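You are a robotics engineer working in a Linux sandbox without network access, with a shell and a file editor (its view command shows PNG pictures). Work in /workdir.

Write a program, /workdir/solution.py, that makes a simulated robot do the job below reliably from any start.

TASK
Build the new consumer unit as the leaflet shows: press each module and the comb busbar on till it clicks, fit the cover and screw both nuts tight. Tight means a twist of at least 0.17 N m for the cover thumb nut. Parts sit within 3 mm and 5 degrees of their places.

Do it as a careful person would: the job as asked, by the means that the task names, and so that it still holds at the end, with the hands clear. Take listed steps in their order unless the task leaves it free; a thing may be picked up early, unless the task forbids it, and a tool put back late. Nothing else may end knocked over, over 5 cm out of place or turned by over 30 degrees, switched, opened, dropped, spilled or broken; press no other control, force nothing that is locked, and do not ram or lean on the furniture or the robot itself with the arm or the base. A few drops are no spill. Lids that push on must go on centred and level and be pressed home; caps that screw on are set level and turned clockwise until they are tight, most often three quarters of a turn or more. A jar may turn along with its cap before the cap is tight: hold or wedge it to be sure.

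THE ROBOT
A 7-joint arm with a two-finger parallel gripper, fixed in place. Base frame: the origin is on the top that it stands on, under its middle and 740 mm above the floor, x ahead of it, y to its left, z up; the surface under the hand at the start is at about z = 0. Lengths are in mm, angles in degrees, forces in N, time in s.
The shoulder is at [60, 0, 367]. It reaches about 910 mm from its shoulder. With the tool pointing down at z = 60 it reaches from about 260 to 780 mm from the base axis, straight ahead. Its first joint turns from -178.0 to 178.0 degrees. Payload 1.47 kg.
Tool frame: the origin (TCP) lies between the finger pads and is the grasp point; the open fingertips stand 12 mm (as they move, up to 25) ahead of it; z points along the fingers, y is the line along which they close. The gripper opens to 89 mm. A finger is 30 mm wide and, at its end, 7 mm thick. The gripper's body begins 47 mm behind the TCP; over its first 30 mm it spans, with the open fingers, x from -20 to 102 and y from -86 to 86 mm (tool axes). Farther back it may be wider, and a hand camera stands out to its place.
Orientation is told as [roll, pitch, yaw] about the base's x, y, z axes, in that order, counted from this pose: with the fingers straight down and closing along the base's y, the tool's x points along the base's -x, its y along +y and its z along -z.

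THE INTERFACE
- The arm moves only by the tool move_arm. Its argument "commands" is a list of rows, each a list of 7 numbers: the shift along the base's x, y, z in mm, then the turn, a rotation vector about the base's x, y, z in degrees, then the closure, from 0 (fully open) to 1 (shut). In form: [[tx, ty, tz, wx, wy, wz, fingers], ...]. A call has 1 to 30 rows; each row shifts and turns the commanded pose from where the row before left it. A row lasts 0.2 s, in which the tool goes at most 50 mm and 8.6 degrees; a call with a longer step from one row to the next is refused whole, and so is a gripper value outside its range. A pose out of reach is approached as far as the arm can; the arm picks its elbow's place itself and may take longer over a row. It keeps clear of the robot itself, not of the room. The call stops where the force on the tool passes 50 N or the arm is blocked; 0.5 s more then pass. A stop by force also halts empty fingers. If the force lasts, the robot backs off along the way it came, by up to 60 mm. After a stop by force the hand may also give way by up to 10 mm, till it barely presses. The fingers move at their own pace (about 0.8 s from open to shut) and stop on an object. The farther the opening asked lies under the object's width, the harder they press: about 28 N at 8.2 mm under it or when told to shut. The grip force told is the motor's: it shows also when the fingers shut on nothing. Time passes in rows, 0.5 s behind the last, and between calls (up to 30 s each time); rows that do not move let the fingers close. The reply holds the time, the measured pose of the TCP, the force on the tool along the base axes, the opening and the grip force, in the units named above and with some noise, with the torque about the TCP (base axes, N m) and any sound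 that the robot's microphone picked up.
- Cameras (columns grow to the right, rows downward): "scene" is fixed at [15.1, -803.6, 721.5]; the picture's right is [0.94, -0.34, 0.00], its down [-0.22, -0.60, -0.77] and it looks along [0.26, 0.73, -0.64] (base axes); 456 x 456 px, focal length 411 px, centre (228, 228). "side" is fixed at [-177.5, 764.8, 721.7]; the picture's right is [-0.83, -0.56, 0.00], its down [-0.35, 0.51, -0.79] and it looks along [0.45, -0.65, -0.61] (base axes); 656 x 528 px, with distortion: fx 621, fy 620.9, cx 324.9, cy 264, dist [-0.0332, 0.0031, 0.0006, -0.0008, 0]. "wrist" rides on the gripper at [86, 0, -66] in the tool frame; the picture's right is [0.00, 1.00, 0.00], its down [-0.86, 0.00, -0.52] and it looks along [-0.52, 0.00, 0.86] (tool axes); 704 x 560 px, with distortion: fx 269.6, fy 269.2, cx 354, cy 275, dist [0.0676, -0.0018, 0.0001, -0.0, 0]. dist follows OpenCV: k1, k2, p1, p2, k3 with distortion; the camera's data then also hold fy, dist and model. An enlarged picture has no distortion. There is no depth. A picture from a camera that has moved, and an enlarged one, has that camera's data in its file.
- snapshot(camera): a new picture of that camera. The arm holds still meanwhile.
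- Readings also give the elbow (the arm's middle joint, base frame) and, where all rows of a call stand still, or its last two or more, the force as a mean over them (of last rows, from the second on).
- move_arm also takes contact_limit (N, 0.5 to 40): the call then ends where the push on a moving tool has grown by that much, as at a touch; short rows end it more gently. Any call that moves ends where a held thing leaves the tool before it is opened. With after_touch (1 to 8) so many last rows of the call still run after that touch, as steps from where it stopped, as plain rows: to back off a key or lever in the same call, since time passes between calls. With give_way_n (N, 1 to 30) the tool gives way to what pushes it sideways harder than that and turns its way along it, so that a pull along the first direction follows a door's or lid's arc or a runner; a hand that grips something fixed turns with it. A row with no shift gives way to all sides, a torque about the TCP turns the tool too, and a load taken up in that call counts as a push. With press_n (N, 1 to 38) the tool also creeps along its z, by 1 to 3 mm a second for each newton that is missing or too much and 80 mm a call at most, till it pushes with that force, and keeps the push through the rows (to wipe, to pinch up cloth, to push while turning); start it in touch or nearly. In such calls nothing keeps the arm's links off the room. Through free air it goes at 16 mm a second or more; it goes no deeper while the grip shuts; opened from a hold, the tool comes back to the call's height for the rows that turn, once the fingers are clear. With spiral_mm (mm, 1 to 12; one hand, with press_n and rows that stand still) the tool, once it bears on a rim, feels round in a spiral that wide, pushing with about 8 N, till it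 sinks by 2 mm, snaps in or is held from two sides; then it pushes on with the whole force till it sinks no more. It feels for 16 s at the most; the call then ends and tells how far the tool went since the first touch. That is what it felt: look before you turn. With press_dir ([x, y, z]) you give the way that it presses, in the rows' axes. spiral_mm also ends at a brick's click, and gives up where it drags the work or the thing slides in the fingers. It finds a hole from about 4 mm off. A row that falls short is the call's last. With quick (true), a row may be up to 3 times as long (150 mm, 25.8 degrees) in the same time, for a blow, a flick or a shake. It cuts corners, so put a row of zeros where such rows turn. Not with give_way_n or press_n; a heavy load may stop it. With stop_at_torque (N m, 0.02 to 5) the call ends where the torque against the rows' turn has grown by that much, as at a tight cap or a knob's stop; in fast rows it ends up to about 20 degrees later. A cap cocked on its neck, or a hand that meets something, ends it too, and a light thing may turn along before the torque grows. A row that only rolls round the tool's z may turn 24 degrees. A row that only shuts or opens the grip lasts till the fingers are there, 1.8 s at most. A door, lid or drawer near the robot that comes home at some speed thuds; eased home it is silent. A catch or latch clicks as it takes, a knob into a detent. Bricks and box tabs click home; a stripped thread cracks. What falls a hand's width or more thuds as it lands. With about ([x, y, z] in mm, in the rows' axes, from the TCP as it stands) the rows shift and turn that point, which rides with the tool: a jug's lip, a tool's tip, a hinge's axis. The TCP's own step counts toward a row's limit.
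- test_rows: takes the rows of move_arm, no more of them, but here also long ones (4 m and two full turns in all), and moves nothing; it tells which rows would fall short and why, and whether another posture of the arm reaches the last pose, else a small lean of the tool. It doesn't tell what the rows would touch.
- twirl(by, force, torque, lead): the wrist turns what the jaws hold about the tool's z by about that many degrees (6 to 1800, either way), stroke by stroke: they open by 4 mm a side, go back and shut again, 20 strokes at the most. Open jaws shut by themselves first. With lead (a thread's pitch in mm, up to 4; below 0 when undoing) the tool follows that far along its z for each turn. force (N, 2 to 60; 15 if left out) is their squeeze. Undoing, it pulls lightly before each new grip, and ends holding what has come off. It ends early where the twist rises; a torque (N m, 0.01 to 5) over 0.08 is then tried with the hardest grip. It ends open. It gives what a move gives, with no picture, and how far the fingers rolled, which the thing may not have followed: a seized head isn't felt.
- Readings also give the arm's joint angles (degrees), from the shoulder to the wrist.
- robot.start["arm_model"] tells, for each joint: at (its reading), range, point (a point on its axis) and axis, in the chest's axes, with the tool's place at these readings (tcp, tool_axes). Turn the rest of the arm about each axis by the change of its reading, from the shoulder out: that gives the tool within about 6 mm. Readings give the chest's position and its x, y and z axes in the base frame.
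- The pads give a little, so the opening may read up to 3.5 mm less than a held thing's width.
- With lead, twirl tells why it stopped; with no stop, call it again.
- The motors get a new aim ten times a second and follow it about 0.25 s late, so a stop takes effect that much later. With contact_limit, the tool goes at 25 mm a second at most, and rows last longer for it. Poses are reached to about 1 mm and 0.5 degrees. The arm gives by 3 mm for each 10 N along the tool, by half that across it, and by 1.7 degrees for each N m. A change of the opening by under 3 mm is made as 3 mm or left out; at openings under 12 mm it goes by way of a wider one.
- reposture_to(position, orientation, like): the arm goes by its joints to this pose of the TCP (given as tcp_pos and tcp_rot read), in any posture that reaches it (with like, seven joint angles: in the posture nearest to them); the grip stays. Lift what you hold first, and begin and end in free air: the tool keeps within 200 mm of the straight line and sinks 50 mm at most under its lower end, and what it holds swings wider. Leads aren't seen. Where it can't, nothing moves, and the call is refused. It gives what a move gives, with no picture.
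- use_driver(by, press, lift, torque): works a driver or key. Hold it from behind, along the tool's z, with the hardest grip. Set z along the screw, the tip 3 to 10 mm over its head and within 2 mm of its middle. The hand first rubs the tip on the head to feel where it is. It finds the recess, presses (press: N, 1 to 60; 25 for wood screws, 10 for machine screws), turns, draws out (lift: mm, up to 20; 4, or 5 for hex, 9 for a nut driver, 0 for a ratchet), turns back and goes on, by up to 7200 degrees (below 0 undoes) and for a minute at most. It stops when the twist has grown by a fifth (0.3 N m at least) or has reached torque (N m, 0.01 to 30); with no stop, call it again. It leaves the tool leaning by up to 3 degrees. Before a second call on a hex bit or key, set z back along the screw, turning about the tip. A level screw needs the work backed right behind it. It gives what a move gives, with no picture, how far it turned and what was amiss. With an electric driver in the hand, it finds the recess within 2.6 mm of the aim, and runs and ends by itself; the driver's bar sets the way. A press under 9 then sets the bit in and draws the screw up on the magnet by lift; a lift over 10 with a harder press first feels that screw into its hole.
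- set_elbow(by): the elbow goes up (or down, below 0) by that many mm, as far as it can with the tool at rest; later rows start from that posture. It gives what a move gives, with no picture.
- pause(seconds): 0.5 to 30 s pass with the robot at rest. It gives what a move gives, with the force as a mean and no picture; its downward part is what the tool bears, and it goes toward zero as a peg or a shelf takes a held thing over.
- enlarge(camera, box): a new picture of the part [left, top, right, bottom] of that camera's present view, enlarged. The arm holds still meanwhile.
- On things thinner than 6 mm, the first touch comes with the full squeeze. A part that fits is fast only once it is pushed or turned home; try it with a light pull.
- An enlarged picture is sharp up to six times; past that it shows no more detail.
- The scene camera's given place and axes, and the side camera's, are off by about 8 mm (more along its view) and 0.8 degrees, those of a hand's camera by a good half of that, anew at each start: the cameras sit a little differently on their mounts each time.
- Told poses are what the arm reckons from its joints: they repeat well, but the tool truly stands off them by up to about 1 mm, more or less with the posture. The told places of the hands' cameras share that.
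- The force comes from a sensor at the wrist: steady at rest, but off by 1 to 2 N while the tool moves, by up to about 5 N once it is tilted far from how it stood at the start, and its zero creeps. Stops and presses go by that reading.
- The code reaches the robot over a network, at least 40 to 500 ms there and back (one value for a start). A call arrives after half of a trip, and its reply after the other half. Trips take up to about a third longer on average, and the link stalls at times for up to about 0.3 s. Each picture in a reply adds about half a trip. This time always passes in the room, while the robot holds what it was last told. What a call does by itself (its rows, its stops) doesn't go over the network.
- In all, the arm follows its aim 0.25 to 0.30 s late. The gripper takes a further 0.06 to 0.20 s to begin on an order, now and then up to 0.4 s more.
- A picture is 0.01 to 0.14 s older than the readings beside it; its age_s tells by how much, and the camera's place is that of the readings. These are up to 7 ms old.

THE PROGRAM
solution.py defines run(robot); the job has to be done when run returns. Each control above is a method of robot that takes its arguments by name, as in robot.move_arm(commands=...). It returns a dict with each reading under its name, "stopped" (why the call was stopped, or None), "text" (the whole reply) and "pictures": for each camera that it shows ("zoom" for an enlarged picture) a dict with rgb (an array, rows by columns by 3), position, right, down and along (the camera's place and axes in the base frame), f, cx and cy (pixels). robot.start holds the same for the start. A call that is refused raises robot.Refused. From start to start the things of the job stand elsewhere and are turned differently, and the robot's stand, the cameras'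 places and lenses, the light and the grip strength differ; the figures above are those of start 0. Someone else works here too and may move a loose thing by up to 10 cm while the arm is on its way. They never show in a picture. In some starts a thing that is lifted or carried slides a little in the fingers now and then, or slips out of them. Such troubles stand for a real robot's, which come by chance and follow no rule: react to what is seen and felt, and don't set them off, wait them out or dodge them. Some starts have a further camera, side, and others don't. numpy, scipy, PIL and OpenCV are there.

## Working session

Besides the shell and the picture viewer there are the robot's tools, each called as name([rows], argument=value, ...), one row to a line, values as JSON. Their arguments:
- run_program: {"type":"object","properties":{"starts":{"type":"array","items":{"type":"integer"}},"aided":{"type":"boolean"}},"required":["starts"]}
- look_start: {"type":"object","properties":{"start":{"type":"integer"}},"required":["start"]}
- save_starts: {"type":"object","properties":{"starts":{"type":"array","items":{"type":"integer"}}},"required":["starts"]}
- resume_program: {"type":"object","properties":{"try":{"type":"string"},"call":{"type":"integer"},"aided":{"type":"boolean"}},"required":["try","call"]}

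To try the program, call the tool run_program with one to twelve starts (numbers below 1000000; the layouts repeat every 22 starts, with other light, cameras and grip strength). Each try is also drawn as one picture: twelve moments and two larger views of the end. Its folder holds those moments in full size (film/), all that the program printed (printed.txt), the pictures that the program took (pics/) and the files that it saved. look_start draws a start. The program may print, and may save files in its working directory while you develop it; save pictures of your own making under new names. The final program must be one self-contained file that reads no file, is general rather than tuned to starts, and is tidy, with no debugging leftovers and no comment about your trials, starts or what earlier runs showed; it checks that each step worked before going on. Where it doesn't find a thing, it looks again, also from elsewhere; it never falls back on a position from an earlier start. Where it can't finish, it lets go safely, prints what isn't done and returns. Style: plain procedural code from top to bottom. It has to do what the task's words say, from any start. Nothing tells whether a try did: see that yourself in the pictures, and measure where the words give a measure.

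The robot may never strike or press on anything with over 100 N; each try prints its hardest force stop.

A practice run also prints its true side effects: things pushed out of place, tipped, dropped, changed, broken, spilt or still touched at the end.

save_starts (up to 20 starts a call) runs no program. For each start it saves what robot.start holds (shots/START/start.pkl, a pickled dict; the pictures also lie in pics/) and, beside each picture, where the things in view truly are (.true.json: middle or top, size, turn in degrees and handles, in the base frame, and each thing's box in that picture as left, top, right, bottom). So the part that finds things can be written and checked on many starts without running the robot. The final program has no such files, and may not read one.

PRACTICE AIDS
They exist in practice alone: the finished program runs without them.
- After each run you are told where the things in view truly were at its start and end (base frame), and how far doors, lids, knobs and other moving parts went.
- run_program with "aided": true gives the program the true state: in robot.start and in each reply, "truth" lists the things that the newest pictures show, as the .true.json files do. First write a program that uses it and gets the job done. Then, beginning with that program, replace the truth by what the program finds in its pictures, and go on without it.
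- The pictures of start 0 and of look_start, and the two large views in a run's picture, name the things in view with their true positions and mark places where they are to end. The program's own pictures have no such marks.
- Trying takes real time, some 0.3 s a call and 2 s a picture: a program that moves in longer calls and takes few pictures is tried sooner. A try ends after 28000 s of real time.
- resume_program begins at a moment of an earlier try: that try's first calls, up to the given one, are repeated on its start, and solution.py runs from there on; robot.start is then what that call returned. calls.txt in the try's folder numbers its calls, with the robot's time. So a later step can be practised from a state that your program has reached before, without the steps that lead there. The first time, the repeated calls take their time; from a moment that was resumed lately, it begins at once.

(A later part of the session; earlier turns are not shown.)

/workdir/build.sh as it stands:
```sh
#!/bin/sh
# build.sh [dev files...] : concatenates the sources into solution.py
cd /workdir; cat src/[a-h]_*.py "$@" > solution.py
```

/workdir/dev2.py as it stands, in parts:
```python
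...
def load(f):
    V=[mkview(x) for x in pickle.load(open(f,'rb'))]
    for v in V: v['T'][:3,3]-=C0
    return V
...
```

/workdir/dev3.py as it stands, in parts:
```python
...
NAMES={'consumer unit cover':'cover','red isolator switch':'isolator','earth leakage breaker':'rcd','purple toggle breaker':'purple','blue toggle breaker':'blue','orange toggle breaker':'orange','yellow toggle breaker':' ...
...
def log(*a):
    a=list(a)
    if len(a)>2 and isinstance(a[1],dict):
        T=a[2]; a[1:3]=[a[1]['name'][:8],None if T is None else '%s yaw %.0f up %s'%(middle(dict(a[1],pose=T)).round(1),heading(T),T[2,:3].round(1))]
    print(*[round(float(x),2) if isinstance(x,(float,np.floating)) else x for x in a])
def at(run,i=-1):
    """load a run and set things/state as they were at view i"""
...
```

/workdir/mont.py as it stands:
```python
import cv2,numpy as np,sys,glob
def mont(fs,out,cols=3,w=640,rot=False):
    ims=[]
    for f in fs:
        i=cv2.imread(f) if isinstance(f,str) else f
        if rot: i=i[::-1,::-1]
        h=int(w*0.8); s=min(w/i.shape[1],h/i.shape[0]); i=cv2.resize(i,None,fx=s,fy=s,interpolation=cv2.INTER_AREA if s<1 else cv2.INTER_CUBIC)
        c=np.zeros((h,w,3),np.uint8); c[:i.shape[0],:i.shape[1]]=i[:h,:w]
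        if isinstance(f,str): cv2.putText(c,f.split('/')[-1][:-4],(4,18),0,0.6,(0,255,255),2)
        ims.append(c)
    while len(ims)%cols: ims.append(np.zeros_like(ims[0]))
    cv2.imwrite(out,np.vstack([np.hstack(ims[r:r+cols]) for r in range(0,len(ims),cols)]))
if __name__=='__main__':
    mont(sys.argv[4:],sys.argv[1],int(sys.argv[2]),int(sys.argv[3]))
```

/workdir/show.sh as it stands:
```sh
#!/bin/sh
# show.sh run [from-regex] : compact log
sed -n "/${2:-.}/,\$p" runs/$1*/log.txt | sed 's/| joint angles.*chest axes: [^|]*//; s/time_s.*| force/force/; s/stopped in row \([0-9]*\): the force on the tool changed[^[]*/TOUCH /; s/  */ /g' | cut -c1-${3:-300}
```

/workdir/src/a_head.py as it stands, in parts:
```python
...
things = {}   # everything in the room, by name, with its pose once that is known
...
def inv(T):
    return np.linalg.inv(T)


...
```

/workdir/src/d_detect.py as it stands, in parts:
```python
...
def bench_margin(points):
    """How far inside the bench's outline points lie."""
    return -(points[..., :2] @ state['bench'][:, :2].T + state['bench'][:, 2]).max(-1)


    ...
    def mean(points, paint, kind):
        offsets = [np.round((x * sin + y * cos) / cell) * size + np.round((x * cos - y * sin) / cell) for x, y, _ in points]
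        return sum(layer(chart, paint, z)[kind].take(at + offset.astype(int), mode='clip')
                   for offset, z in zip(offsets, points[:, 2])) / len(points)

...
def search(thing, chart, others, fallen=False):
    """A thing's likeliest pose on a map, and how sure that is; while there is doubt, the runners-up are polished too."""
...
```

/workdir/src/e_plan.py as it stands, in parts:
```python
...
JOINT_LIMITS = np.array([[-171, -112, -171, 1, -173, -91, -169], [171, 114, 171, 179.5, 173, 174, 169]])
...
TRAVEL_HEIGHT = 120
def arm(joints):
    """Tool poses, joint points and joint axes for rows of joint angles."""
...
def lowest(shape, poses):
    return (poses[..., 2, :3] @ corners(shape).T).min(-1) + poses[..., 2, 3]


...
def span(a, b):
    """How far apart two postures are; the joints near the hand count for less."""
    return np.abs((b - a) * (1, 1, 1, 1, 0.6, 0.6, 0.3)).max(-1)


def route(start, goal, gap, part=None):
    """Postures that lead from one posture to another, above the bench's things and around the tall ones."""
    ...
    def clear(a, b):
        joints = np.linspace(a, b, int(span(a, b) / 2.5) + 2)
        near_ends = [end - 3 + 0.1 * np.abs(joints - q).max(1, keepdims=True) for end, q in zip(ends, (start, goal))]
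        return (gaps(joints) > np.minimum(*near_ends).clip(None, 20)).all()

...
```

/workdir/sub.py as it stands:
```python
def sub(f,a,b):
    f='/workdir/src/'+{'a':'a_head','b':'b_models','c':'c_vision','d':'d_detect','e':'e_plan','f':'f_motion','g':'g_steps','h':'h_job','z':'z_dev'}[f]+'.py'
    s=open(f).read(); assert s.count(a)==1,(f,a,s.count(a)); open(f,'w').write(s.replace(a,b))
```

run_program(starts=[146,149,168,154,155,156], aided=true)

```text
start 146: the program ran to its end; ended at 2173 s after 982 calls; force stops 0; side effects: none; picture: runs/028_start146/film.png
truly, at the start (base frame, mm): consumer unit cover middle [432.0, 294.0, 41.0], turned 115.0 degrees; red isolator switch middle [213.0, 428.0, 18.0], turned -93.0 degrees; earth leakage breaker middle [406.0, -514.0, 18.0], turned 167.0 degrees; purple toggle breaker middle [216.0, -272.0, 46.0], turned -87.0 degrees; blue toggle breaker middle [169.0, 142.0, 46.0], turned -80.0 degrees; orange toggle breaker middle [224.0, -425.0, 46.0], turned -87.0 degrees; yellow toggle breaker middle [141.0, 292.0, 46.0], turned -80.0 degrees; green toggle breaker middle [218.0, -317.0, 46.0], turned -87.0 degrees; grey blanking module middle [375.0, 40.0, 33.0], turned -14.0 degrees; comb busbar middle [350.0, -300.0, 19.0], turned -92.0 degrees; cover thumb nut middle [41.0, -364.0, 11.0], turned -16.0 degrees; cover thumb nut middle [385.0, -414.0, 11.0], turned 46.0 degrees; consumer unit leaflet middle [529.0, -190.0, 133.0], turned -91.0 degrees; grooved block middle [350.0, -300.0, 8.0], turned -92.0 degrees; slotted stand middle [220.0, -348.0, 11.0], turned -87.0 degrees
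truly, at the end (base frame, mm): consumer unit cover middle [260.0, -50.0, 67.0], turned -90.0 degrees; red isolator switch middle [260.0, 22.0, 67.0], turned -90.0 degrees; earth leakage breaker middle [260.0, -14.0, 67.0], turned -90.0 degrees; purple toggle breaker middle [260.0, -41.0, 67.0], turned -90.0 degrees; blue toggle breaker middle [260.0, -59.0, 67.0], turned -90.0 degrees; orange toggle breaker middle [260.0, -77.0, 67.0], turned -90.0 degrees; yellow toggle breaker middle [260.0, -95.0, 67.0], turned -90.0 degrees; green toggle breaker middle [260.0, -113.0, 67.0], turned -90.0 degrees; grey blanking module middle [260.0, -131.0, 62.0], turned -90.0 degrees; comb busbar middle [220.0, -68.0, 79.0], turned -90.0 degrees; cover thumb nut middle [260.0, -163.0, 104.0], turned 11.0 degrees; cover thumb nut middle [260.0, 63.0, 104.0], turned 153.0 degrees; grooved block middle [350.0, -300.0, 8.0], turned -92.0 degrees; slotted stand middle [220.0, -348.0, 11.0], turned -87.0 degrees; consumer unit leaflet middle [529.0, -190.0, 133.0], turned -91.0 degrees
isolator: it slipped out of the fingers
isolator: it slipped out of the fingers
purple breaker: it slipped out of the fingers
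blue breaker: it has moved in the fingers
blue breaker: it has moved in the fingers
blue breaker: it slipped out of the fingers
blue breaker: it has moved in the fingers
blue breaker: it slipped out of the fingers
green breaker: it slipped out of the fingers
cover: it slipped out of the fingers
left nut: it slipped out of the fingers
[975 v195 2173s] cpu 412.07 built 12

start 149: the program ran to its end; ended at 1653 s after 722 calls; force stops 0; side effects: none; picture: runs/028_start149/film.png
truly, at the start (base frame, mm): consumer unit cover middle [490.0, 248.0, 41.0], turned -33.0 degrees; red isolator switch middle [44.0, 338.0, 18.0], turned 177.0 degrees; earth leakage breaker middle [450.0, -555.0, 18.0], turned 156.0 degrees; purple toggle breaker middle [103.0, -319.0, 46.0], turned -75.0 degrees; blue toggle breaker middle [232.0, 102.0, 46.0], turned -85.0 degrees; orange toggle breaker middle [142.0, -467.0, 46.0], turned -75.0 degrees; yellow toggle breaker middle [218.0, 254.0, 46.0], turned -85.0 degrees; green toggle breaker middle [114.0, -363.0, 46.0], turned -75.0 degrees; grey blanking module middle [228.0, 147.0, 41.0], turned -85.0 degrees; comb busbar middle [389.0, -341.0, 8.0], turned -103.0 degrees; cover thumb nut middle [249.0, -516.0, 11.0], turned -150.0 degrees; cover thumb nut middle [315.0, -633.0, 11.0], turned 63.0 degrees; slotted stand middle [225.0, 178.0, 11.0], turned -85.0 degrees
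truly, at the end (base frame, mm): consumer unit cover middle [261.0, -100.0, 67.0], turned -90.0 degrees; red isolator switch middle [260.0, -28.0, 67.0], turned -90.0 degrees; earth leakage breaker middle [260.0, -64.0, 67.0], turned -90.0 degrees; purple toggle breaker middle [260.0, -91.0, 67.0], turned -90.0 degrees; blue toggle breaker middle [260.0, -109.0, 67.0], turned -90.0 degrees; orange toggle breaker middle [260.0, -127.0, 67.0], turned -90.0 degrees; yellow toggle breaker middle [260.0, -145.0, 67.0], turned -90.0 degrees; green toggle breaker middle [260.0, -163.0, 67.0], turned -90.0 degrees; grey blanking module middle [260.0, -181.0, 62.0], turned -90.0 degrees; comb busbar middle [220.0, -118.0, 79.0], turned -90.0 degrees; cover thumb nut middle [260.0, -213.0, 104.0], turned 160.0 degrees; cover thumb nut middle [260.0, 13.0, 104.0], turned 165.0 degrees; grooved block middle [320.0, -350.0, 8.0], turned -90.0 degrees; slotted stand middle [122.0, -393.0, 11.0], turned -75.0 degrees; consumer unit leaflet middle [565.0, -190.0, 133.0], turned -91.0 degrees
isolator: it slipped out of the fingers
orange breaker: it has moved in the fingers
yellow breaker: it slipped out of the fingers
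[714 v143 1653s] cpu 294.92 built 12

start 168: the program ran to its end; ended at 3899 s after 1046 calls; force stops 0; side effects: cu rcd on the floor; picture: runs/028_start168/film.png
truly, at the start (base frame, mm): consumer unit cover middle [432.0, 294.0, 41.0], turned 115.0 degrees; red isolator switch middle [213.0, 428.0, 18.0], turned -93.0 degrees; earth leakage breaker middle [406.0, -514.0, 18.0], turned 167.0 degrees; purple toggle breaker middle [216.0, -272.0, 46.0], turned -87.0 degrees; blue toggle breaker middle [169.0, 142.0, 46.0], turned -80.0 degrees; orange toggle breaker middle [224.0, -425.0, 46.0], turned -87.0 degrees; yellow toggle breaker middle [141.0, 292.0, 46.0], turned -80.0 degrees; green toggle breaker middle [218.0, -317.0, 46.0], turned -87.0 degrees; grey blanking module middle [375.0, 40.0, 33.0], turned -14.0 degrees; comb busbar middle [350.0, -300.0, 19.0], turned -92.0 degrees; cover thumb nut middle [41.0, -364.0, 11.0], turned -16.0 degrees; cover thumb nut middle [385.0, -414.0, 11.0], turned 46.0 degrees; grooved block middle [350.0, -300.0, 8.0], turned -92.0 degrees; slotted stand middle [220.0, -348.0, 11.0], turned -87.0 degrees; consumer unit leaflet middle [529.0, -190.0, 133.0], turned -91.0 degrees
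truly, at the end (base frame, mm): consumer unit cover middle [432.0, 294.0, 41.0], turned 115.0 degrees; red isolator switch middle [260.0, 22.0, 67.0], turned -90.0 degrees; earth leakage breaker middle [379.0, -1921.0, -722.0], turned -33.0 degrees; purple toggle breaker middle [216.0, -272.0, 46.0], turned -87.0 degrees; blue toggle breaker middle [169.0, 142.0, 46.0], turned -80.0 degrees; orange toggle breaker middle [224.0, -425.0, 46.0], turned -87.0 degrees; yellow toggle breaker middle [141.0, 292.0, 46.0], turned -80.0 degrees; green toggle breaker middle [218.0, -317.0, 46.0], turned -87.0 degrees; grey blanking module middle [375.0, 40.0, 33.0], turned -14.0 degrees; comb busbar middle [350.0, -300.0, 19.0], turned -92.0 degrees; cover thumb nut middle [41.0, -364.0, 11.0], turned -16.0 degrees; cover thumb nut middle [385.0, -414.0, 11.0], turned 46.0 degrees; slotted stand middle [220.0, -348.0, 11.0], turned -87.0 degrees
earth leakage breaker: it slipped out of the fingers
earth leakage breaker: it can't be found
earth leakage breaker: it can't be found
earth leakage breaker: it can't be found
earth leakage breaker: it can't be found
earth leakage breaker: it can't be found
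earth leakage breaker: it can't be found
earth leakage breaker: it can't be found
earth leakage breaker: it can't be found
earth leakage breaker: it can't be found
earth leakage breaker: it can't be found
earth leakage breaker: it can't be found
earth leakage breaker: it can't be found
Stopped, since the earth leakage breaker can't be fitted. Not fitted: earth leakage breaker, purple breaker, blue breaker, orange breaker, yellow breaker, green breaker, blanking module, busbar, cover, left nut, right nut.
[1045 v449 3899s] cpu 4552.84 built 1

start 154: the program ran to its end; ended at 1527 s after 599 calls; force stops 0; side effects: none; picture: runs/028_start154/film.png
truly, at the start (base frame, mm): consumer unit cover middle [438.0, 400.0, 41.0], turned -131.0 degrees; red isolator switch middle [402.0, 190.0, 18.0], turned -21.0 degrees; earth leakage breaker middle [250.0, -319.0, 46.0], turned -92.0 degrees; purple toggle breaker middle [254.0, -220.0, 46.0], turned -92.0 degrees; blue toggle breaker middle [206.0, 234.0, 46.0], turned -71.0 degrees; orange toggle breaker middle [249.0, -373.0, 46.0], turned -92.0 degrees; yellow toggle breaker middle [157.0, 379.0, 46.0], turned -71.0 degrees; green toggle breaker middle [252.0, -265.0, 46.0], turned -92.0 degrees; grey blanking module middle [436.0, 5.0, 33.0], turned 175.0 degrees; comb busbar middle [501.0, -359.0, 8.0], turned -179.0 degrees; cover thumb nut middle [278.0, -487.0, 11.0], turned -137.0 degrees; cover thumb nut middle [154.0, -150.0, 11.0], turned 132.0 degrees; consumer unit leaflet middle [582.0, -90.0, 133.0], turned -91.0 degrees
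truly, at the end (base frame, mm): consumer unit cover middle [311.0, 0.0, 67.0], turned -90.0 degrees; red isolator switch middle [310.0, 72.0, 67.0], turned -90.0 degrees; earth leakage breaker middle [310.0, 36.0, 67.0], turned -90.0 degrees; purple toggle breaker middle [310.0, 9.0, 67.0], turned -90.0 degrees; blue toggle breaker middle [310.0, -9.0, 67.0], turned -90.0 degrees; orange toggle breaker middle [310.0, -27.0, 67.0], turned -90.0 degrees; yellow toggle breaker middle [310.0, -45.0, 67.0], turned -90.0 degrees; green toggle breaker middle [310.0, -63.0, 67.0], turned -90.0 degrees; grey blanking module middle [310.0, -81.0, 62.0], turned -90.0 degrees; comb busbar middle [270.0, -18.0, 79.0], turned -90.0 degrees; cover thumb nut middle [310.0, -113.0, 104.0], turned -126.0 degrees; cover thumb nut middle [310.0, 113.0, 104.0], turned -34.0 degrees; grooved block middle [370.0, -250.0, 8.0], turned -90.0 degrees; slotted stand middle [251.0, -296.0, 11.0], turned -92.0 degrees; consumer unit leaflet middle [582.0, -90.0, 133.0], turned -91.0 degrees
isolator: it slipped out of the fingers
isolator: it has moved in the fingers
purple breaker: it has moved in the fingers
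[599 v135 1527s] cpu 256.55 built 12

start 155: the program ran to its end; ended at 1883 s after 705 calls; force stops 0; side effects: none; picture: runs/028_start155/film.png
truly, at the start (base frame, mm): consumer unit cover middle [428.0, 164.0, 41.0], turned -80.0 degrees; red isolator switch middle [203.0, 321.0, 18.0], turned 22.0 degrees; earth leakage breaker middle [159.0, -507.0, 18.0], turned -100.0 degrees; purple toggle breaker middle [246.0, -363.0, 46.0], turned -88.0 degrees; blue toggle breaker middle [250.0, 50.0, 46.0], turned -90.0 degrees; orange toggle breaker middle [250.0, -516.0, 46.0], turned -88.0 degrees; yellow toggle breaker middle [249.0, 203.0, 46.0], turned -90.0 degrees; green toggle breaker middle [247.0, -408.0, 46.0], turned -88.0 degrees; grey blanking module middle [250.0, 95.0, 41.0], turned -90.0 degrees; comb busbar middle [448.0, -362.0, 8.0], turned 79.0 degrees; cover thumb nut middle [395.0, -588.0, 11.0], turned 16.0 degrees; cover thumb nut middle [412.0, -518.0, 11.0], turned -122.0 degrees; consumer unit leaflet middle [602.0, -231.0, 133.0], turned -91.0 degrees; grooved block middle [370.0, -400.0, 8.0], turned -90.0 degrees
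truly, at the end (base frame, mm): consumer unit cover middle [311.0, -149.0, 67.0], turned -90.0 degrees; red isolator switch middle [310.0, -78.0, 67.0], turned -90.0 degrees; earth leakage breaker middle [310.0, -114.0, 67.0], turned -90.0 degrees; purple toggle breaker middle [310.0, -141.0, 67.0], turned -90.0 degrees; blue toggle breaker middle [310.0, -159.0, 67.0], turned -90.0 degrees; orange toggle breaker middle [310.0, -177.0, 67.0], turned -90.0 degrees; yellow toggle breaker middle [310.0, -195.0, 67.0], turned -90.0 degrees; green toggle breaker middle [310.0, -213.0, 67.0], turned -90.0 degrees; grey blanking module middle [310.0, -231.0, 62.0], turned -90.0 degrees; comb busbar middle [270.0, -168.0, 79.0], turned -90.0 degrees; cover thumb nut middle [310.0, -263.0, 104.0], turned 0.0 degrees; cover thumb nut middle [310.0, -37.0, 104.0], turned -160.0 degrees; grooved block middle [370.0, -400.0, 8.0], turned -90.0 degrees; slotted stand middle [248.0, -439.0, 11.0], turned -88.0 degrees; consumer unit leaflet middle [602.0, -231.0, 133.0], turned -91.0 degrees
[703 v148 1882s] cpu 558.54 built 12

start 156: the program ran to its end; ended at 1661 s after 715 calls; force stops 0; side effects: none; picture: runs/028_start156/film.png
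truly, at the start (base frame, mm): consumer unit cover middle [498.0, 343.0, 41.0], turned 69.0 degrees; red isolator switch middle [229.0, 291.0, 46.0], turned -101.0 degrees; earth leakage breaker middle [131.0, -510.0, 18.0], turned 55.0 degrees; purple toggle breaker middle [262.0, -261.0, 46.0], turned -87.0 degrees; blue toggle breaker middle [210.0, 194.0, 46.0], turned -101.0 degrees; orange toggle breaker middle [270.0, -413.0, 46.0], turned -87.0 degrees; yellow toggle breaker middle [240.0, 344.0, 46.0], turned -101.0 degrees; green toggle breaker middle [264.0, -305.0, 46.0], turned -87.0 degrees; grey blanking module middle [335.0, 374.0, 9.0], turned 2.0 degrees; comb busbar middle [415.0, -334.0, 8.0], turned -115.0 degrees; cover thumb nut middle [397.0, -437.0, 11.0], turned -170.0 degrees; cover thumb nut middle [150.0, -267.0, 11.0], turned -14.0 degrees; slotted stand middle [225.0, 269.0, 11.0], turned -101.0 degrees
truly, at the end (base frame, mm): consumer unit cover middle [310.0, -49.0, 67.0], turned -90.0 degrees; red isolator switch middle [310.0, 22.0, 67.0], turned -90.0 degrees; earth leakage breaker middle [310.0, -14.0, 67.0], turned -90.0 degrees; purple toggle breaker middle [310.0, -41.0, 67.0], turned -90.0 degrees; blue toggle breaker middle [310.0, -59.0, 67.0], turned -90.0 degrees; orange toggle breaker middle [310.0, -77.0, 67.0], turned -90.0 degrees; yellow toggle breaker middle [310.0, -95.0, 67.0], turned -90.0 degrees; green toggle breaker middle [310.0, -113.0, 67.0], turned -90.0 degrees; grey blanking module middle [310.0, -131.0, 62.0], turned -90.0 degrees; comb busbar middle [270.0, -68.0, 79.0], turned -90.0 degrees; cover thumb nut middle [310.0, 63.0, 104.0], turned -156.0 degrees; cover thumb nut middle [310.0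, -163.0, 104.0], turned -22.0 degrees; grooved block middle [370.0, -300.0, 8.0], turned -90.0 degrees; slotted stand middle [266.0, -337.0, 11.0], turned -87.0 degrees; consumer unit leaflet middle [580.0, -86.0, 133.0], turned -90.0 degrees
blanking module: it has moved in the fingers
blanking module: it didn't click
[712 v152 1661s] cpu 492.00 built 12
```

```bash
cd /workdir; ./show.sh 028_start168 "===== earth" 260 | head -24; echo; grep -h "left the tool" runs/02[58]*/log.txt | sed 's/stopped in row/r/; s/the held thing left the tool//; s/the commanded pose is now the measured one//' | cut -c1-140; echo; grep -h -A3 "plan slide" runs/028*/log.txt | grep "plan slide" | wc -l
```

```text
[119 v30 296s] ===== earth leakage breaker
[124 v32 305s] find earth le [ 406.6 -513.4 17.8] yaw 146 up [ 1. -0. 0.] 0.79
[124 v32 305s] plan aside 45.00 65.00 [13.1 0. 68.7] [-1. 0. -0.3] [ 60.1 -489.9 0. ]
[127 v33 315s] hover earth le [ 406.2 -513.5 17.7] yaw 103 up [ 1. -0. 0.] 0.67 [0.4 0.1]
[130 v33 323s] grip 45.20 25.30 [-1.1, 0.1, 0.0]
[135 v34 331s] in hand 0.81 [-0. -0.5 -0.6] [ 0. 0. -0.4]
[139 v34 340s] reach TOUCH 4.63
[139 v34 340s] put 0.57
[146 v36 349s] find earth le [ 59.6 -489.8 37.1] yaw -30 up [0. 0. 1.] 0.84
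[146 v36 349s] plan seat 45.00 65.00 [ 8.5 0. 72.2] [ 0. 0. -1.] [260.2 -14.2 29.4]
[149 v37 360s] hover earth le [ 59.8 -489.6 37.1] yaw -30 up [-0. 0. 1.] 0.74 [0.2 0.3]
[156 v37 373s] grip 44.80 25.60 [-0.1, -0.4, 0.6]
[159 v37 378s] SOUND ['heard: thud']
[159 v37 378s] STOP reposture_to the held thing left the tool; the commanded pose is now the measured one [230.8, -581.8, 253.9] 35.50
[159 v37 378s] TROUBLE earth leakage breaker it slipped out of the fingers
[160 v37 379s] SOUND ['heard: thud, thud']
[164 v39 384s] find earth le [ 265.5 -773.5 42.9] yaw -90 up [ 0. 1. -0.] 0.34
[168 v41 402s] find earth le [ 106.8 -729.1 36.4] yaw -177 up [ 0. -0.7 -0.7] 0.21
[168 v41 402s] fallen earth le [ 189.3 -757.6 48.4] yaw 90 up [-0.1 1. 0. ] 0.28
[185 v49 453s] find leaflet [ 509.4 -189.5 132.3] yaw -91 up [-0. 0.9 0.5] 0.84
[185 v49 453s] find cover [432.1 294.1 41.2] yaw 115 up [-0. 0. 1.] 0.78
[185 v49 453s] find earth le [-117.8 -706.8 42.9] yaw 16 up [0. 1. 0.] 0.23
[185 v49 453s] find purple b [ 216.2 -270.8 45.1] yaw -87 up [-0. 0. 1.] 0.66
[185 v49 453s] find blue bre [169. 141.6 45.2] yaw -79 up [-0. 0. 1.] 0.65

[187 v42 396s] STOP move_arm r 5: ;  [216.2, -281.0, 181.4] 35.60
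[350 v71 684s] STOP move_arm r 4: ;  [224.0, -434.4, 167.1] 35.30
[694 v142 1590s] STOP move_arm r 3: ;  [259.6, 61.5, 154.7] 14.40
[580 v124 1196s] STOP move_arm r 5: ;  [300.6, -370.9, 129.4] 15.20
[460 v109 763s] STOP move_arm r 1: ;  [456.3, -324.8, 58.5] 6.00
[501 v118 843s] STOP move_arm r 3: ;  [531.1, -39.3, 50.3] 5.50
[123 v28 306s] STOP move_arm r 1: ;  [201.3, -585.0, 97.9] 35.70
[428 v92 905s] STOP reposture_to ;  [486.7, -125.7, 193.5] 34.60
[54 v17 151s] reach r 2: ;  69.88
[82 v21 201s] reach r 2: ;  73.62
[231 v48 476s] STOP move_arm r 4: ;  [216.4, -281.1, 167.2] 35.60
[299 v63 595s] STOP reposture_to ;  [30.4, 454.9, 174.8] 6.80
[326 v70 676s] STOP reposture_to ;  [179.8, 422.5, 154.7] 35.60
[488 v103 991s] STOP move_arm r 2: ;  [218.5, -325.4, 122.3] 35.30
[691 v144 1355s] STOP reposture_to ;  [444.9, 300.5, 365.1] 6.10
[789 v164 1546s] STOP reposture_to ;  [344.1, 110.3, 170.3] 14.40
[93 v24 236s] STOP move_arm r 5: ;  [238.6, 408.3, 191.6] 35.60
[399 v81 799s] STOP move_arm r 1: ;  [218.8, 246.0, 104.7] 35.20
[55 v19 169s] STOP move_arm r 6: ;  [490.3, 184.1, 150.3] 36.30
[159 v37 378s] STOP reposture_to ;  [230.8, -581.8, 253.9] 35.50

16
```

View /workdir/runs/028_start168/film.png

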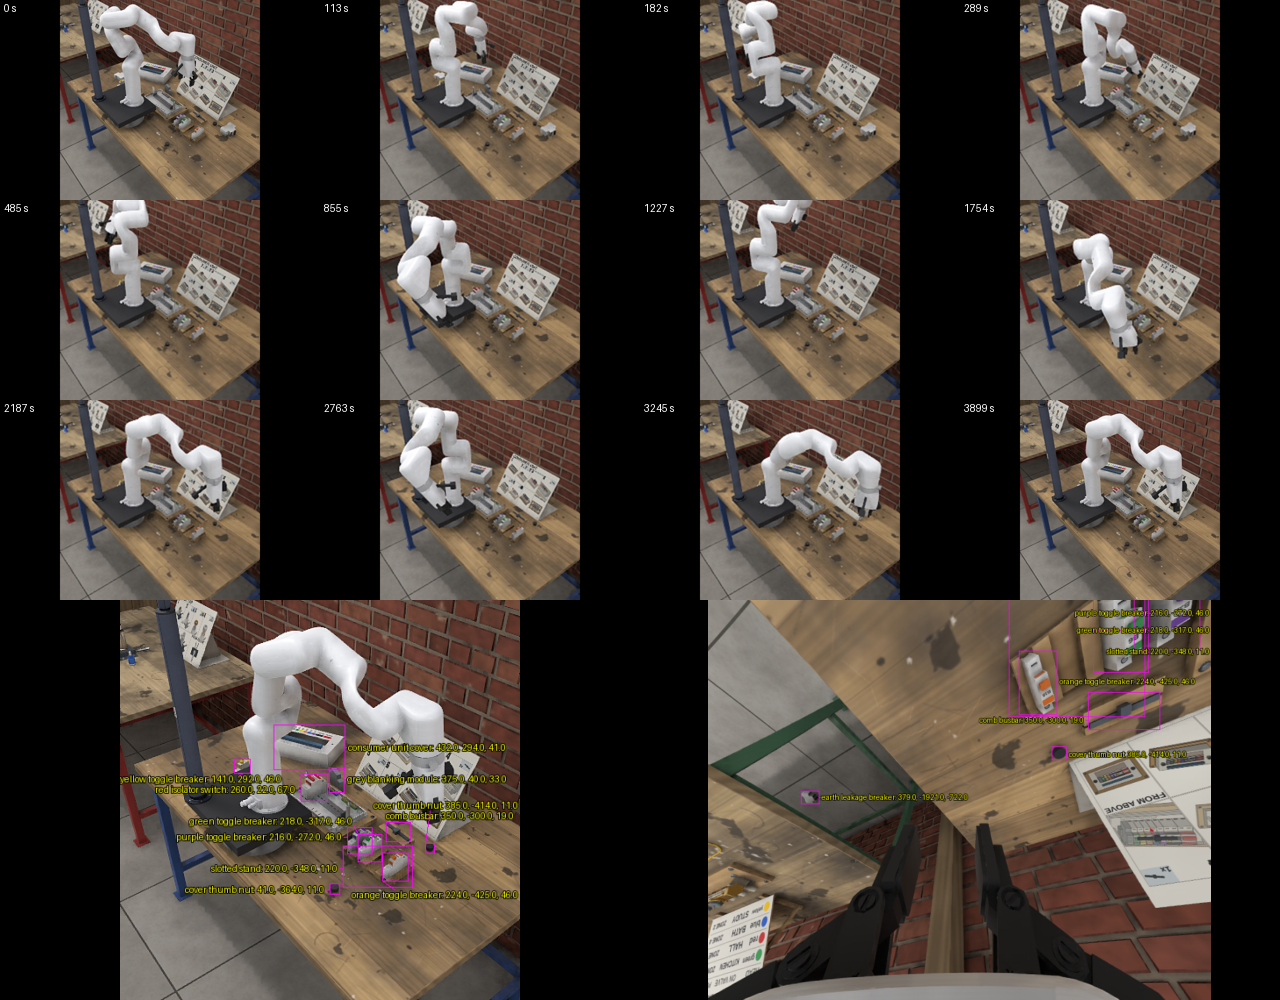

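```bash
cd /workdir && cat > t4.py <<'EOF'
import re,glob,numpy as np,pickle
from dev3 import NAMES
R=[]
for d in sorted(glob.glob('runs/0[12]*/log.txt')):
    L=open(d).read().split('\n'); V=None
    for i,l in enumerate(L):
        if '=====' in l: tag=l.split('===== ')[1].strip()
        m=re.search(r' v(\d+) .*STOP (\w+).*left the tool.*\[(.*?)\]',l)
        if m:
            p=np.array(eval(m[3])); V=V or pickle.load(open(d[:-7]+'o.pkl','rb'))['views']
            for v in V[int(m[1])+1:int(m[1])+3][::-1]:
                c=[np.array(x['centre']) for x in v.get('truth') or [] if NAMES[x['name']] in tag]
                if c: 
                    c=min(c,key=lambda c:np.linalg.norm((c-p)[:2])); R.append((p[2],np.linalg.norm((c-p)[:2]),m[2][:4],tag[:5])); break
            else: R.append((p[2],-1,m[2][:4],tag[:5]))
print(' | '.join('z%.0f d%.0f %s %s'%r for r in sorted(R)))
EOF
python3 t4.py; cat > rt.py <<'EOF'
# rt.py RUN...: replan each laden travel and tell how high and how near the edge the part goes
from dev3 import *
H=[];t0=time.time()
for d in sorted(sum([glob.glob(f'runs/{p}*/o.pkl') for p in sys.argv[1:]],[])):
    d=d.split('/')[1]; V,t=at(d); out=''
    for i in range(1,len(V)):
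        if V[i]['held'] and not V[i-1]['held']:
            for n in things: things[n]['pose']=V[i]['poses'].get(n)
            part=things[V[i]['held']]; part['in_hand']=inv(V[i]['tool'])@part['pose']
            t1=time.time()
            try: P=[V[i-1]['joints']]+route(V[i-1]['joints'],V[i]['joints'],V[i]['gap'],part)
            except RuntimeError: out+=' NOWAY'; continue
            q=np.vstack([np.linspace(a,b,20) for a,b in zip(P,P[1:])]); T=arm(q)[0]@part['in_hand']
            z=lowest(part['solid'],T); m=bench_margin(T[:,:3,3]); ln=np.linalg.norm(np.diff(T[:,:3,3],axis=0),axis=1).sum()
            H.append((z.max(),min(m[0],m[-1])-m.min(),m.min(),ln,ln/np.linalg.norm(T[0,:3,3]-T[-1,:3,3]),len(P)-1,time.time()-t1))
    if out: print(d,out)
H=np.array(H); print(len(H),'zmax, margin lost, margin, length, detour, legs, s'); print(np.percentile(H,[5,25,50,75,90,97,100],axis=0).round(1))
EOF
python3 rt.py 025 028_start14 028_start15; grep -h reposture runs/028_start154/calls.txt | head -3; python3 - <<'EOF'
import numpy as np
L=[l.split() for l in open('/workdir/runs/028_start154/calls.txt')]
print(np.percentile([float(b[1])-float(a[1]) for a,b in zip(L,L[1:]) if b[3]=='reposture_to' and a[3]=='reposture_to'],[0,10,50,90]))
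EOF
```

```text
z50 d22 move busba | z52 d33 move yello | z58 d6 move busba | z98 d7 move earth | z100 d9 move purpl | z101 d8 move yello | z102 d8 move blue  | z105 d8 move yello | z105 d7 move orang | z105 d10 move blue  | z122 d12 move green | z129 d28 move right | z150 d6 move isola | z153 d20 move yello | z155 d2 move left  | z155 d92 repo blue  | z164 d43 move orang | z167 d44 move orang | z167 d8 move purpl | z170 d79 repo left  | z175 d50 move isola | z175 d237 repo blue  | z178 d18 repo earth | z181 d7 move purpl | z181 d50 repo isola | z181 d9 move purpl | z192 d89 move isola | z192 d8 move blue  | z192 d9 move yello | z193 d30 move yello | z194 d67 repo blank | z196 d81 repo earth | z254 d1347 repo earth | z365 d53 repo cover
211 zmax, margin lost, margin, length, detour, legs, s
[[ 120.3    0.    25.4  177.     1.     1.     0. ]
 [ 125.3    0.   175.7  304.6    1.     1.     0. ]
 [ 141.3    0.   225.5  449.3    1.1    1.     0. ]
 [ 189.1   33.   286.1  705.     2.2    2.     0.1]
 [ 283.9  151.   339.8  988.4    5.1    3.     0.1]
 [ 372.6  225.   363.6 1242.4   12.9    3.     0.2]
 [ 537.5  336.7  377.9 1767.3  129.3    4.     0.5]]
2 11.1 s reposture_to
4 14.0 s reposture_to
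6 16.4 s reposture_to
[1.9  2.12 2.7  3.28]
```

```bash
cd /workdir && cat > t4.py <<'EOF'
import re,glob,numpy as np
for d in sorted(glob.glob('runs/028*/log.txt')):
    L=open(d).read().split('\n'); out=''
    for i,l in enumerate(L):
        if 'plan slide' in l:
            f=[x for x in L[:i] if '] find' in x][-1]; n=[x for x in L[i:] if '] find' in x][0]; s=[x for x in L[i:i+5] if 'slid ' in x or 'TROUBLE' in x]
            g=lambda x:(np.array(re.search(r'\] find .*?\[(.*?)\]',x)[1].split(),float),re.search(r'up \[(.*?)\]',x)[1].replace(' ',''))
            out+=' %s d%.0f %s;'%(f.split('find ')[1][:5],np.linalg.norm(g(f)[0]-g(n)[0]),'' if s and 'slid ' in s[0] else 'NOSLIDE')
    print(d[5:17],out)
EOF
python3 t4.py; cat > e1.py <<'EOF'
from sub import sub
sub('e','''    return [path[k] for k in stops[1:]]
''','''    path = [path[k] for k in stops]
    return (ease(path, part, clear) if part else path)[1:]
''')
sub('e','''def route(start, goal''','''def ease(path, part, clear):
    """Cut a laden way into short, and so slow, legs, and bend it to keep the part low and well inside the bench's edges."""
    def strain(stops):
        joints = np.vstack([np.linspace(a, b, 5) for a, b in zip(stops, stops[1:])])
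        poses = arm(joints)[0] @ part['in_hand']
        load = lowest(part['solid'], poses).clip(TRAVEL_HEIGHT + 10) / 100 + 8 * np.exp(-bench_margin(poses[:, :3, 3]) / 120)
        return (load[1:] + load[:-1]) @ np.linalg.norm(np.diff(np.c_[poses[:, :3, 3], 2 * joints], axis=0), axis=1) ** 1.3

    path = np.vstack([path[0]] + [np.linspace(a, b, 2 + int(span(a, b) / 25))[1:] for a, b in zip(path, path[1:])])
    random = np.random.default_rng(0)
    for k in list(range(1, len(path) - 1)) * 120:
        trial = path[k - 1:k + 2].copy()
        trial[1] += random.random() ** 2 * (trial.mean(0) - trial[1] + random.normal(0, (5, 5, 0, 8, 8, 8, 8)))
        trial[1] = trial[1].clip(*JOINT_LIMITS)
        if strain(trial) < strain(path[k - 1:k + 2]) and clear(*trial[:2]) and clear(*trial[1:]):
            path[k] = trial[1]
    return path


def route(start, goal''')
sub('e',"80 / (bench_margin(points) - size).clip(20, 200)","130 / (bench_margin(points) - size).clip(20, 250)")
sub('e',"raise RuntimeError('there is no way to move it')","raise LookupError('there is no way to move it')")
sub('h',"""raise RuntimeError("it can't be found")""","""raise LookupError("it can't be found")""")
sub('h','''    for _ in range(14):
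        try:
''','''    patience = 20
    while patience > 0:
        patience -= 1
        try:
''')
sub('h','''        except (RuntimeError, robot.Refused) as trouble:
            print(f"{part['name']}: {trouble}")
            log('TROUBLE', part['name'], str(trouble))
''','''        except (RuntimeError, LookupError, robot.Refused) as trouble:
            print(f"{part['name']}: {trouble}")
            log('TROUBLE', part['name'], str(trouble))
            patience -= 6 * isinstance(trouble, LookupError)
''')
EOF
python3 e1.py; sed -i "s/P=\[V\[i-1\]\['joints'\]\]+route(\(.*\))$/P=[V[i-1]['joints'],*route(\1)]/" rt.py; python3 rt.py 025 028_start14 028_start15
```

```text
028_start146  blank d62 ; cover d46 ; left  d32 ; right d43 ;
028_start149  busba d0 NOSLIDE; left  d46 ;
028_start154  isola d52 ; busba d50 ; cover d44 ;
028_start155  isola d51 ; earth d48 ; busba d45 ; left  d48 ; right d49 ;
028_start156  right d16 ;
028_start168  isola d49 ;
211 zmax, margin lost, margin, length, detour, legs, s
[[119.6   0.  132.5 124.7   1.    2.    0.1]
 [120.2   0.  189.3 254.5   1.    2.    0.2]
 [120.9   0.  244.8 368.5   1.    4.    0.6]
 [127.1   0.  302.2 490.5   1.3   5.    0.9]
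 [137.1  42.2 339.8 595.8   2.2   8.    1.5]
 [138.1 103.9 363.6 734.8   4.1  10.    2. ]
 [146.8 158.  377.9 872.   55.9  12.    2.6]]
```

```bash
cd /workdir && ./show.sh 028_start149 "===== busbar" 200 | head -9; ./show.sh 028_start156 "===== right" 200 | head -8; grep -h "\] twirl" runs/028_start14[69]/log.txt | sed 's/.*twirl \(\[[^]]*\]\).*joint angles: \(\[[^]]*\]\).*fingers rolled/\1 \2/' | cut -c1-150; ./build.sh src/z_dev.py; python3 -c "import solution"
```

```text
[511 v105 995s] ===== busbar
[515 v107 1003s] find busbar [ 389.4 -340.9 7.7] yaw -103 up [-0. 0.5 0.9] 0.78
[515 v107 1003s] plan slide 0.00 20.00 [-1.8 1.4 51.9] [-0.1 -0.7 -0.7] [ 411.9 -391.3 0.3]
[518 v108 1013s] hover busbar [ 389.8 -340.9 7.7] yaw -103 up [-0. 0.5 0.9] 0.79 [0.4 0. ]
[527 v110 1029s] find busbar [ 389.6 -340.5 7.7] yaw -103 up [0. 0.5 0.9] 0.78
[527 v110 1029s] plan seat 15.60 35.60 [ 0. -9.3 43.4] [ 0. -0.3 -1. ] [ 225.2 -118. 67. ]
[530 v111 1037s] hover busbar [ 389.7 -340.7 7.7] yaw -103 up [0. 0.5 0.9] 0.84 [0.2 0. ]
[535 v111 1048s] grip 15.90 25.60 [0.5, 0.4, -0.5]
[540 v112 1054s] loose 0.72 0.77
[620 v135 1352s] ===== right nut
[625 v137 1359s] find right nu [ 150.3 -267. 10.1] yaw 127 up [-0. -0. 1.] 0.67
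[625 v137 1359s] plan slide 0.00 20.00 [ 1.1 -5. 51.1] [ 0.1 -0.3 -0.9] [ 115. -302.3 0. ]
[628 v138 1365s] hover right nu [ 150.3 -267.1 10.1] yaw 127 up [-0. -0. 1.] 0.68 [0.2 0. ]
[632 v138 1373s] reach TOUCH 7.63
[633 v138 1377s] slid force: [0.7, -0.3, 0.1] | torque: [0.01, 0.12, 0.01] | finger_gap: 19.5 | grip_force: 0.0 
[639 v140 1386s] find right nu [ 135.9 -259.8 10.1] yaw -150 up [-0. 0. 1.] 0.35
[643 v142 1396s] find right nu [ 136.1 -260.2 10. ] yaw -135 up [0. 0. 1.] 0.36
[ 2.5 -0.   5.8] [92.3, 59.9, -95.6, 162.4, -104.9, -63.7, 152.7]: 1000.0 | strokes: 7
[ 2.5 -0.4  3.8] [92.7, 59.7, -95.4, 162.9, -104.2, -63.0, 153.0]: 1000.0 | strokes: 7
[-0.6  0.4  2.4] [93.1, 22.0, -89.4, 155.4, -136.9, -32.1, 8.2]: 153.0 | strokes: 4 | stopped: the twist at the wrist rose to the torque asked for
[-1.  -0.5  3. ] [-56.0, -15.0, 20.8, 171.2, 14.2, 23.6, 170.2]: 1000.0 | strokes: 7
[-0.5 -0.2 -1.1] [-56.4, -13.8, 21.5, 171.2, 11.9, 22.5, 172.4]: 1000.0 | strokes: 7
[ 1.1 -0.4 -1.2] [-31.3, -13.2, -9.8, 171.2, -4.2, 22.2, 25.8]: 159.0 | strokes: 4 | stopped: the twist at the wrist rose to the torque asked for
[-0.9  0.7  5.3] [80.7, 61.0, -96.8, 165.0, -104.0, -63.8, 157.9]: 1020.0 | strokes: 7
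[0.2 0.8 1.2] [80.6, 60.1, -95.7, 164.8, -103.5, -62.3, 157.8]: 1020.0 | strokes: 7
[-0.3  0.1  0.6] [80.7, 15.3, -90.3, 156.9, -144.0, -27.8, -13.4]: 145.0 | strokes: 4 | stopped: the twist at the wrist rose to the torque asked for
[-0.4 -0.4  2.9] [-49.3, -7.7, 2.8, 165.0, 0.9, 22.8, 163.6]: 990.0 | strokes: 7
[-0.3 -0.   1.1] [-46.6, -7.2, -0.1, 164.9, -1.2, 22.4, 154.8]: 980.0 | strokes: 6
[0.5 0.4 0. ] [-37.7, -7.2, -9.8, 165.4, -4.4, 21.5, 80.4]: 217.0 | strokes: 3 | stopped: the twist at the wrist rose to the torque asked for
```

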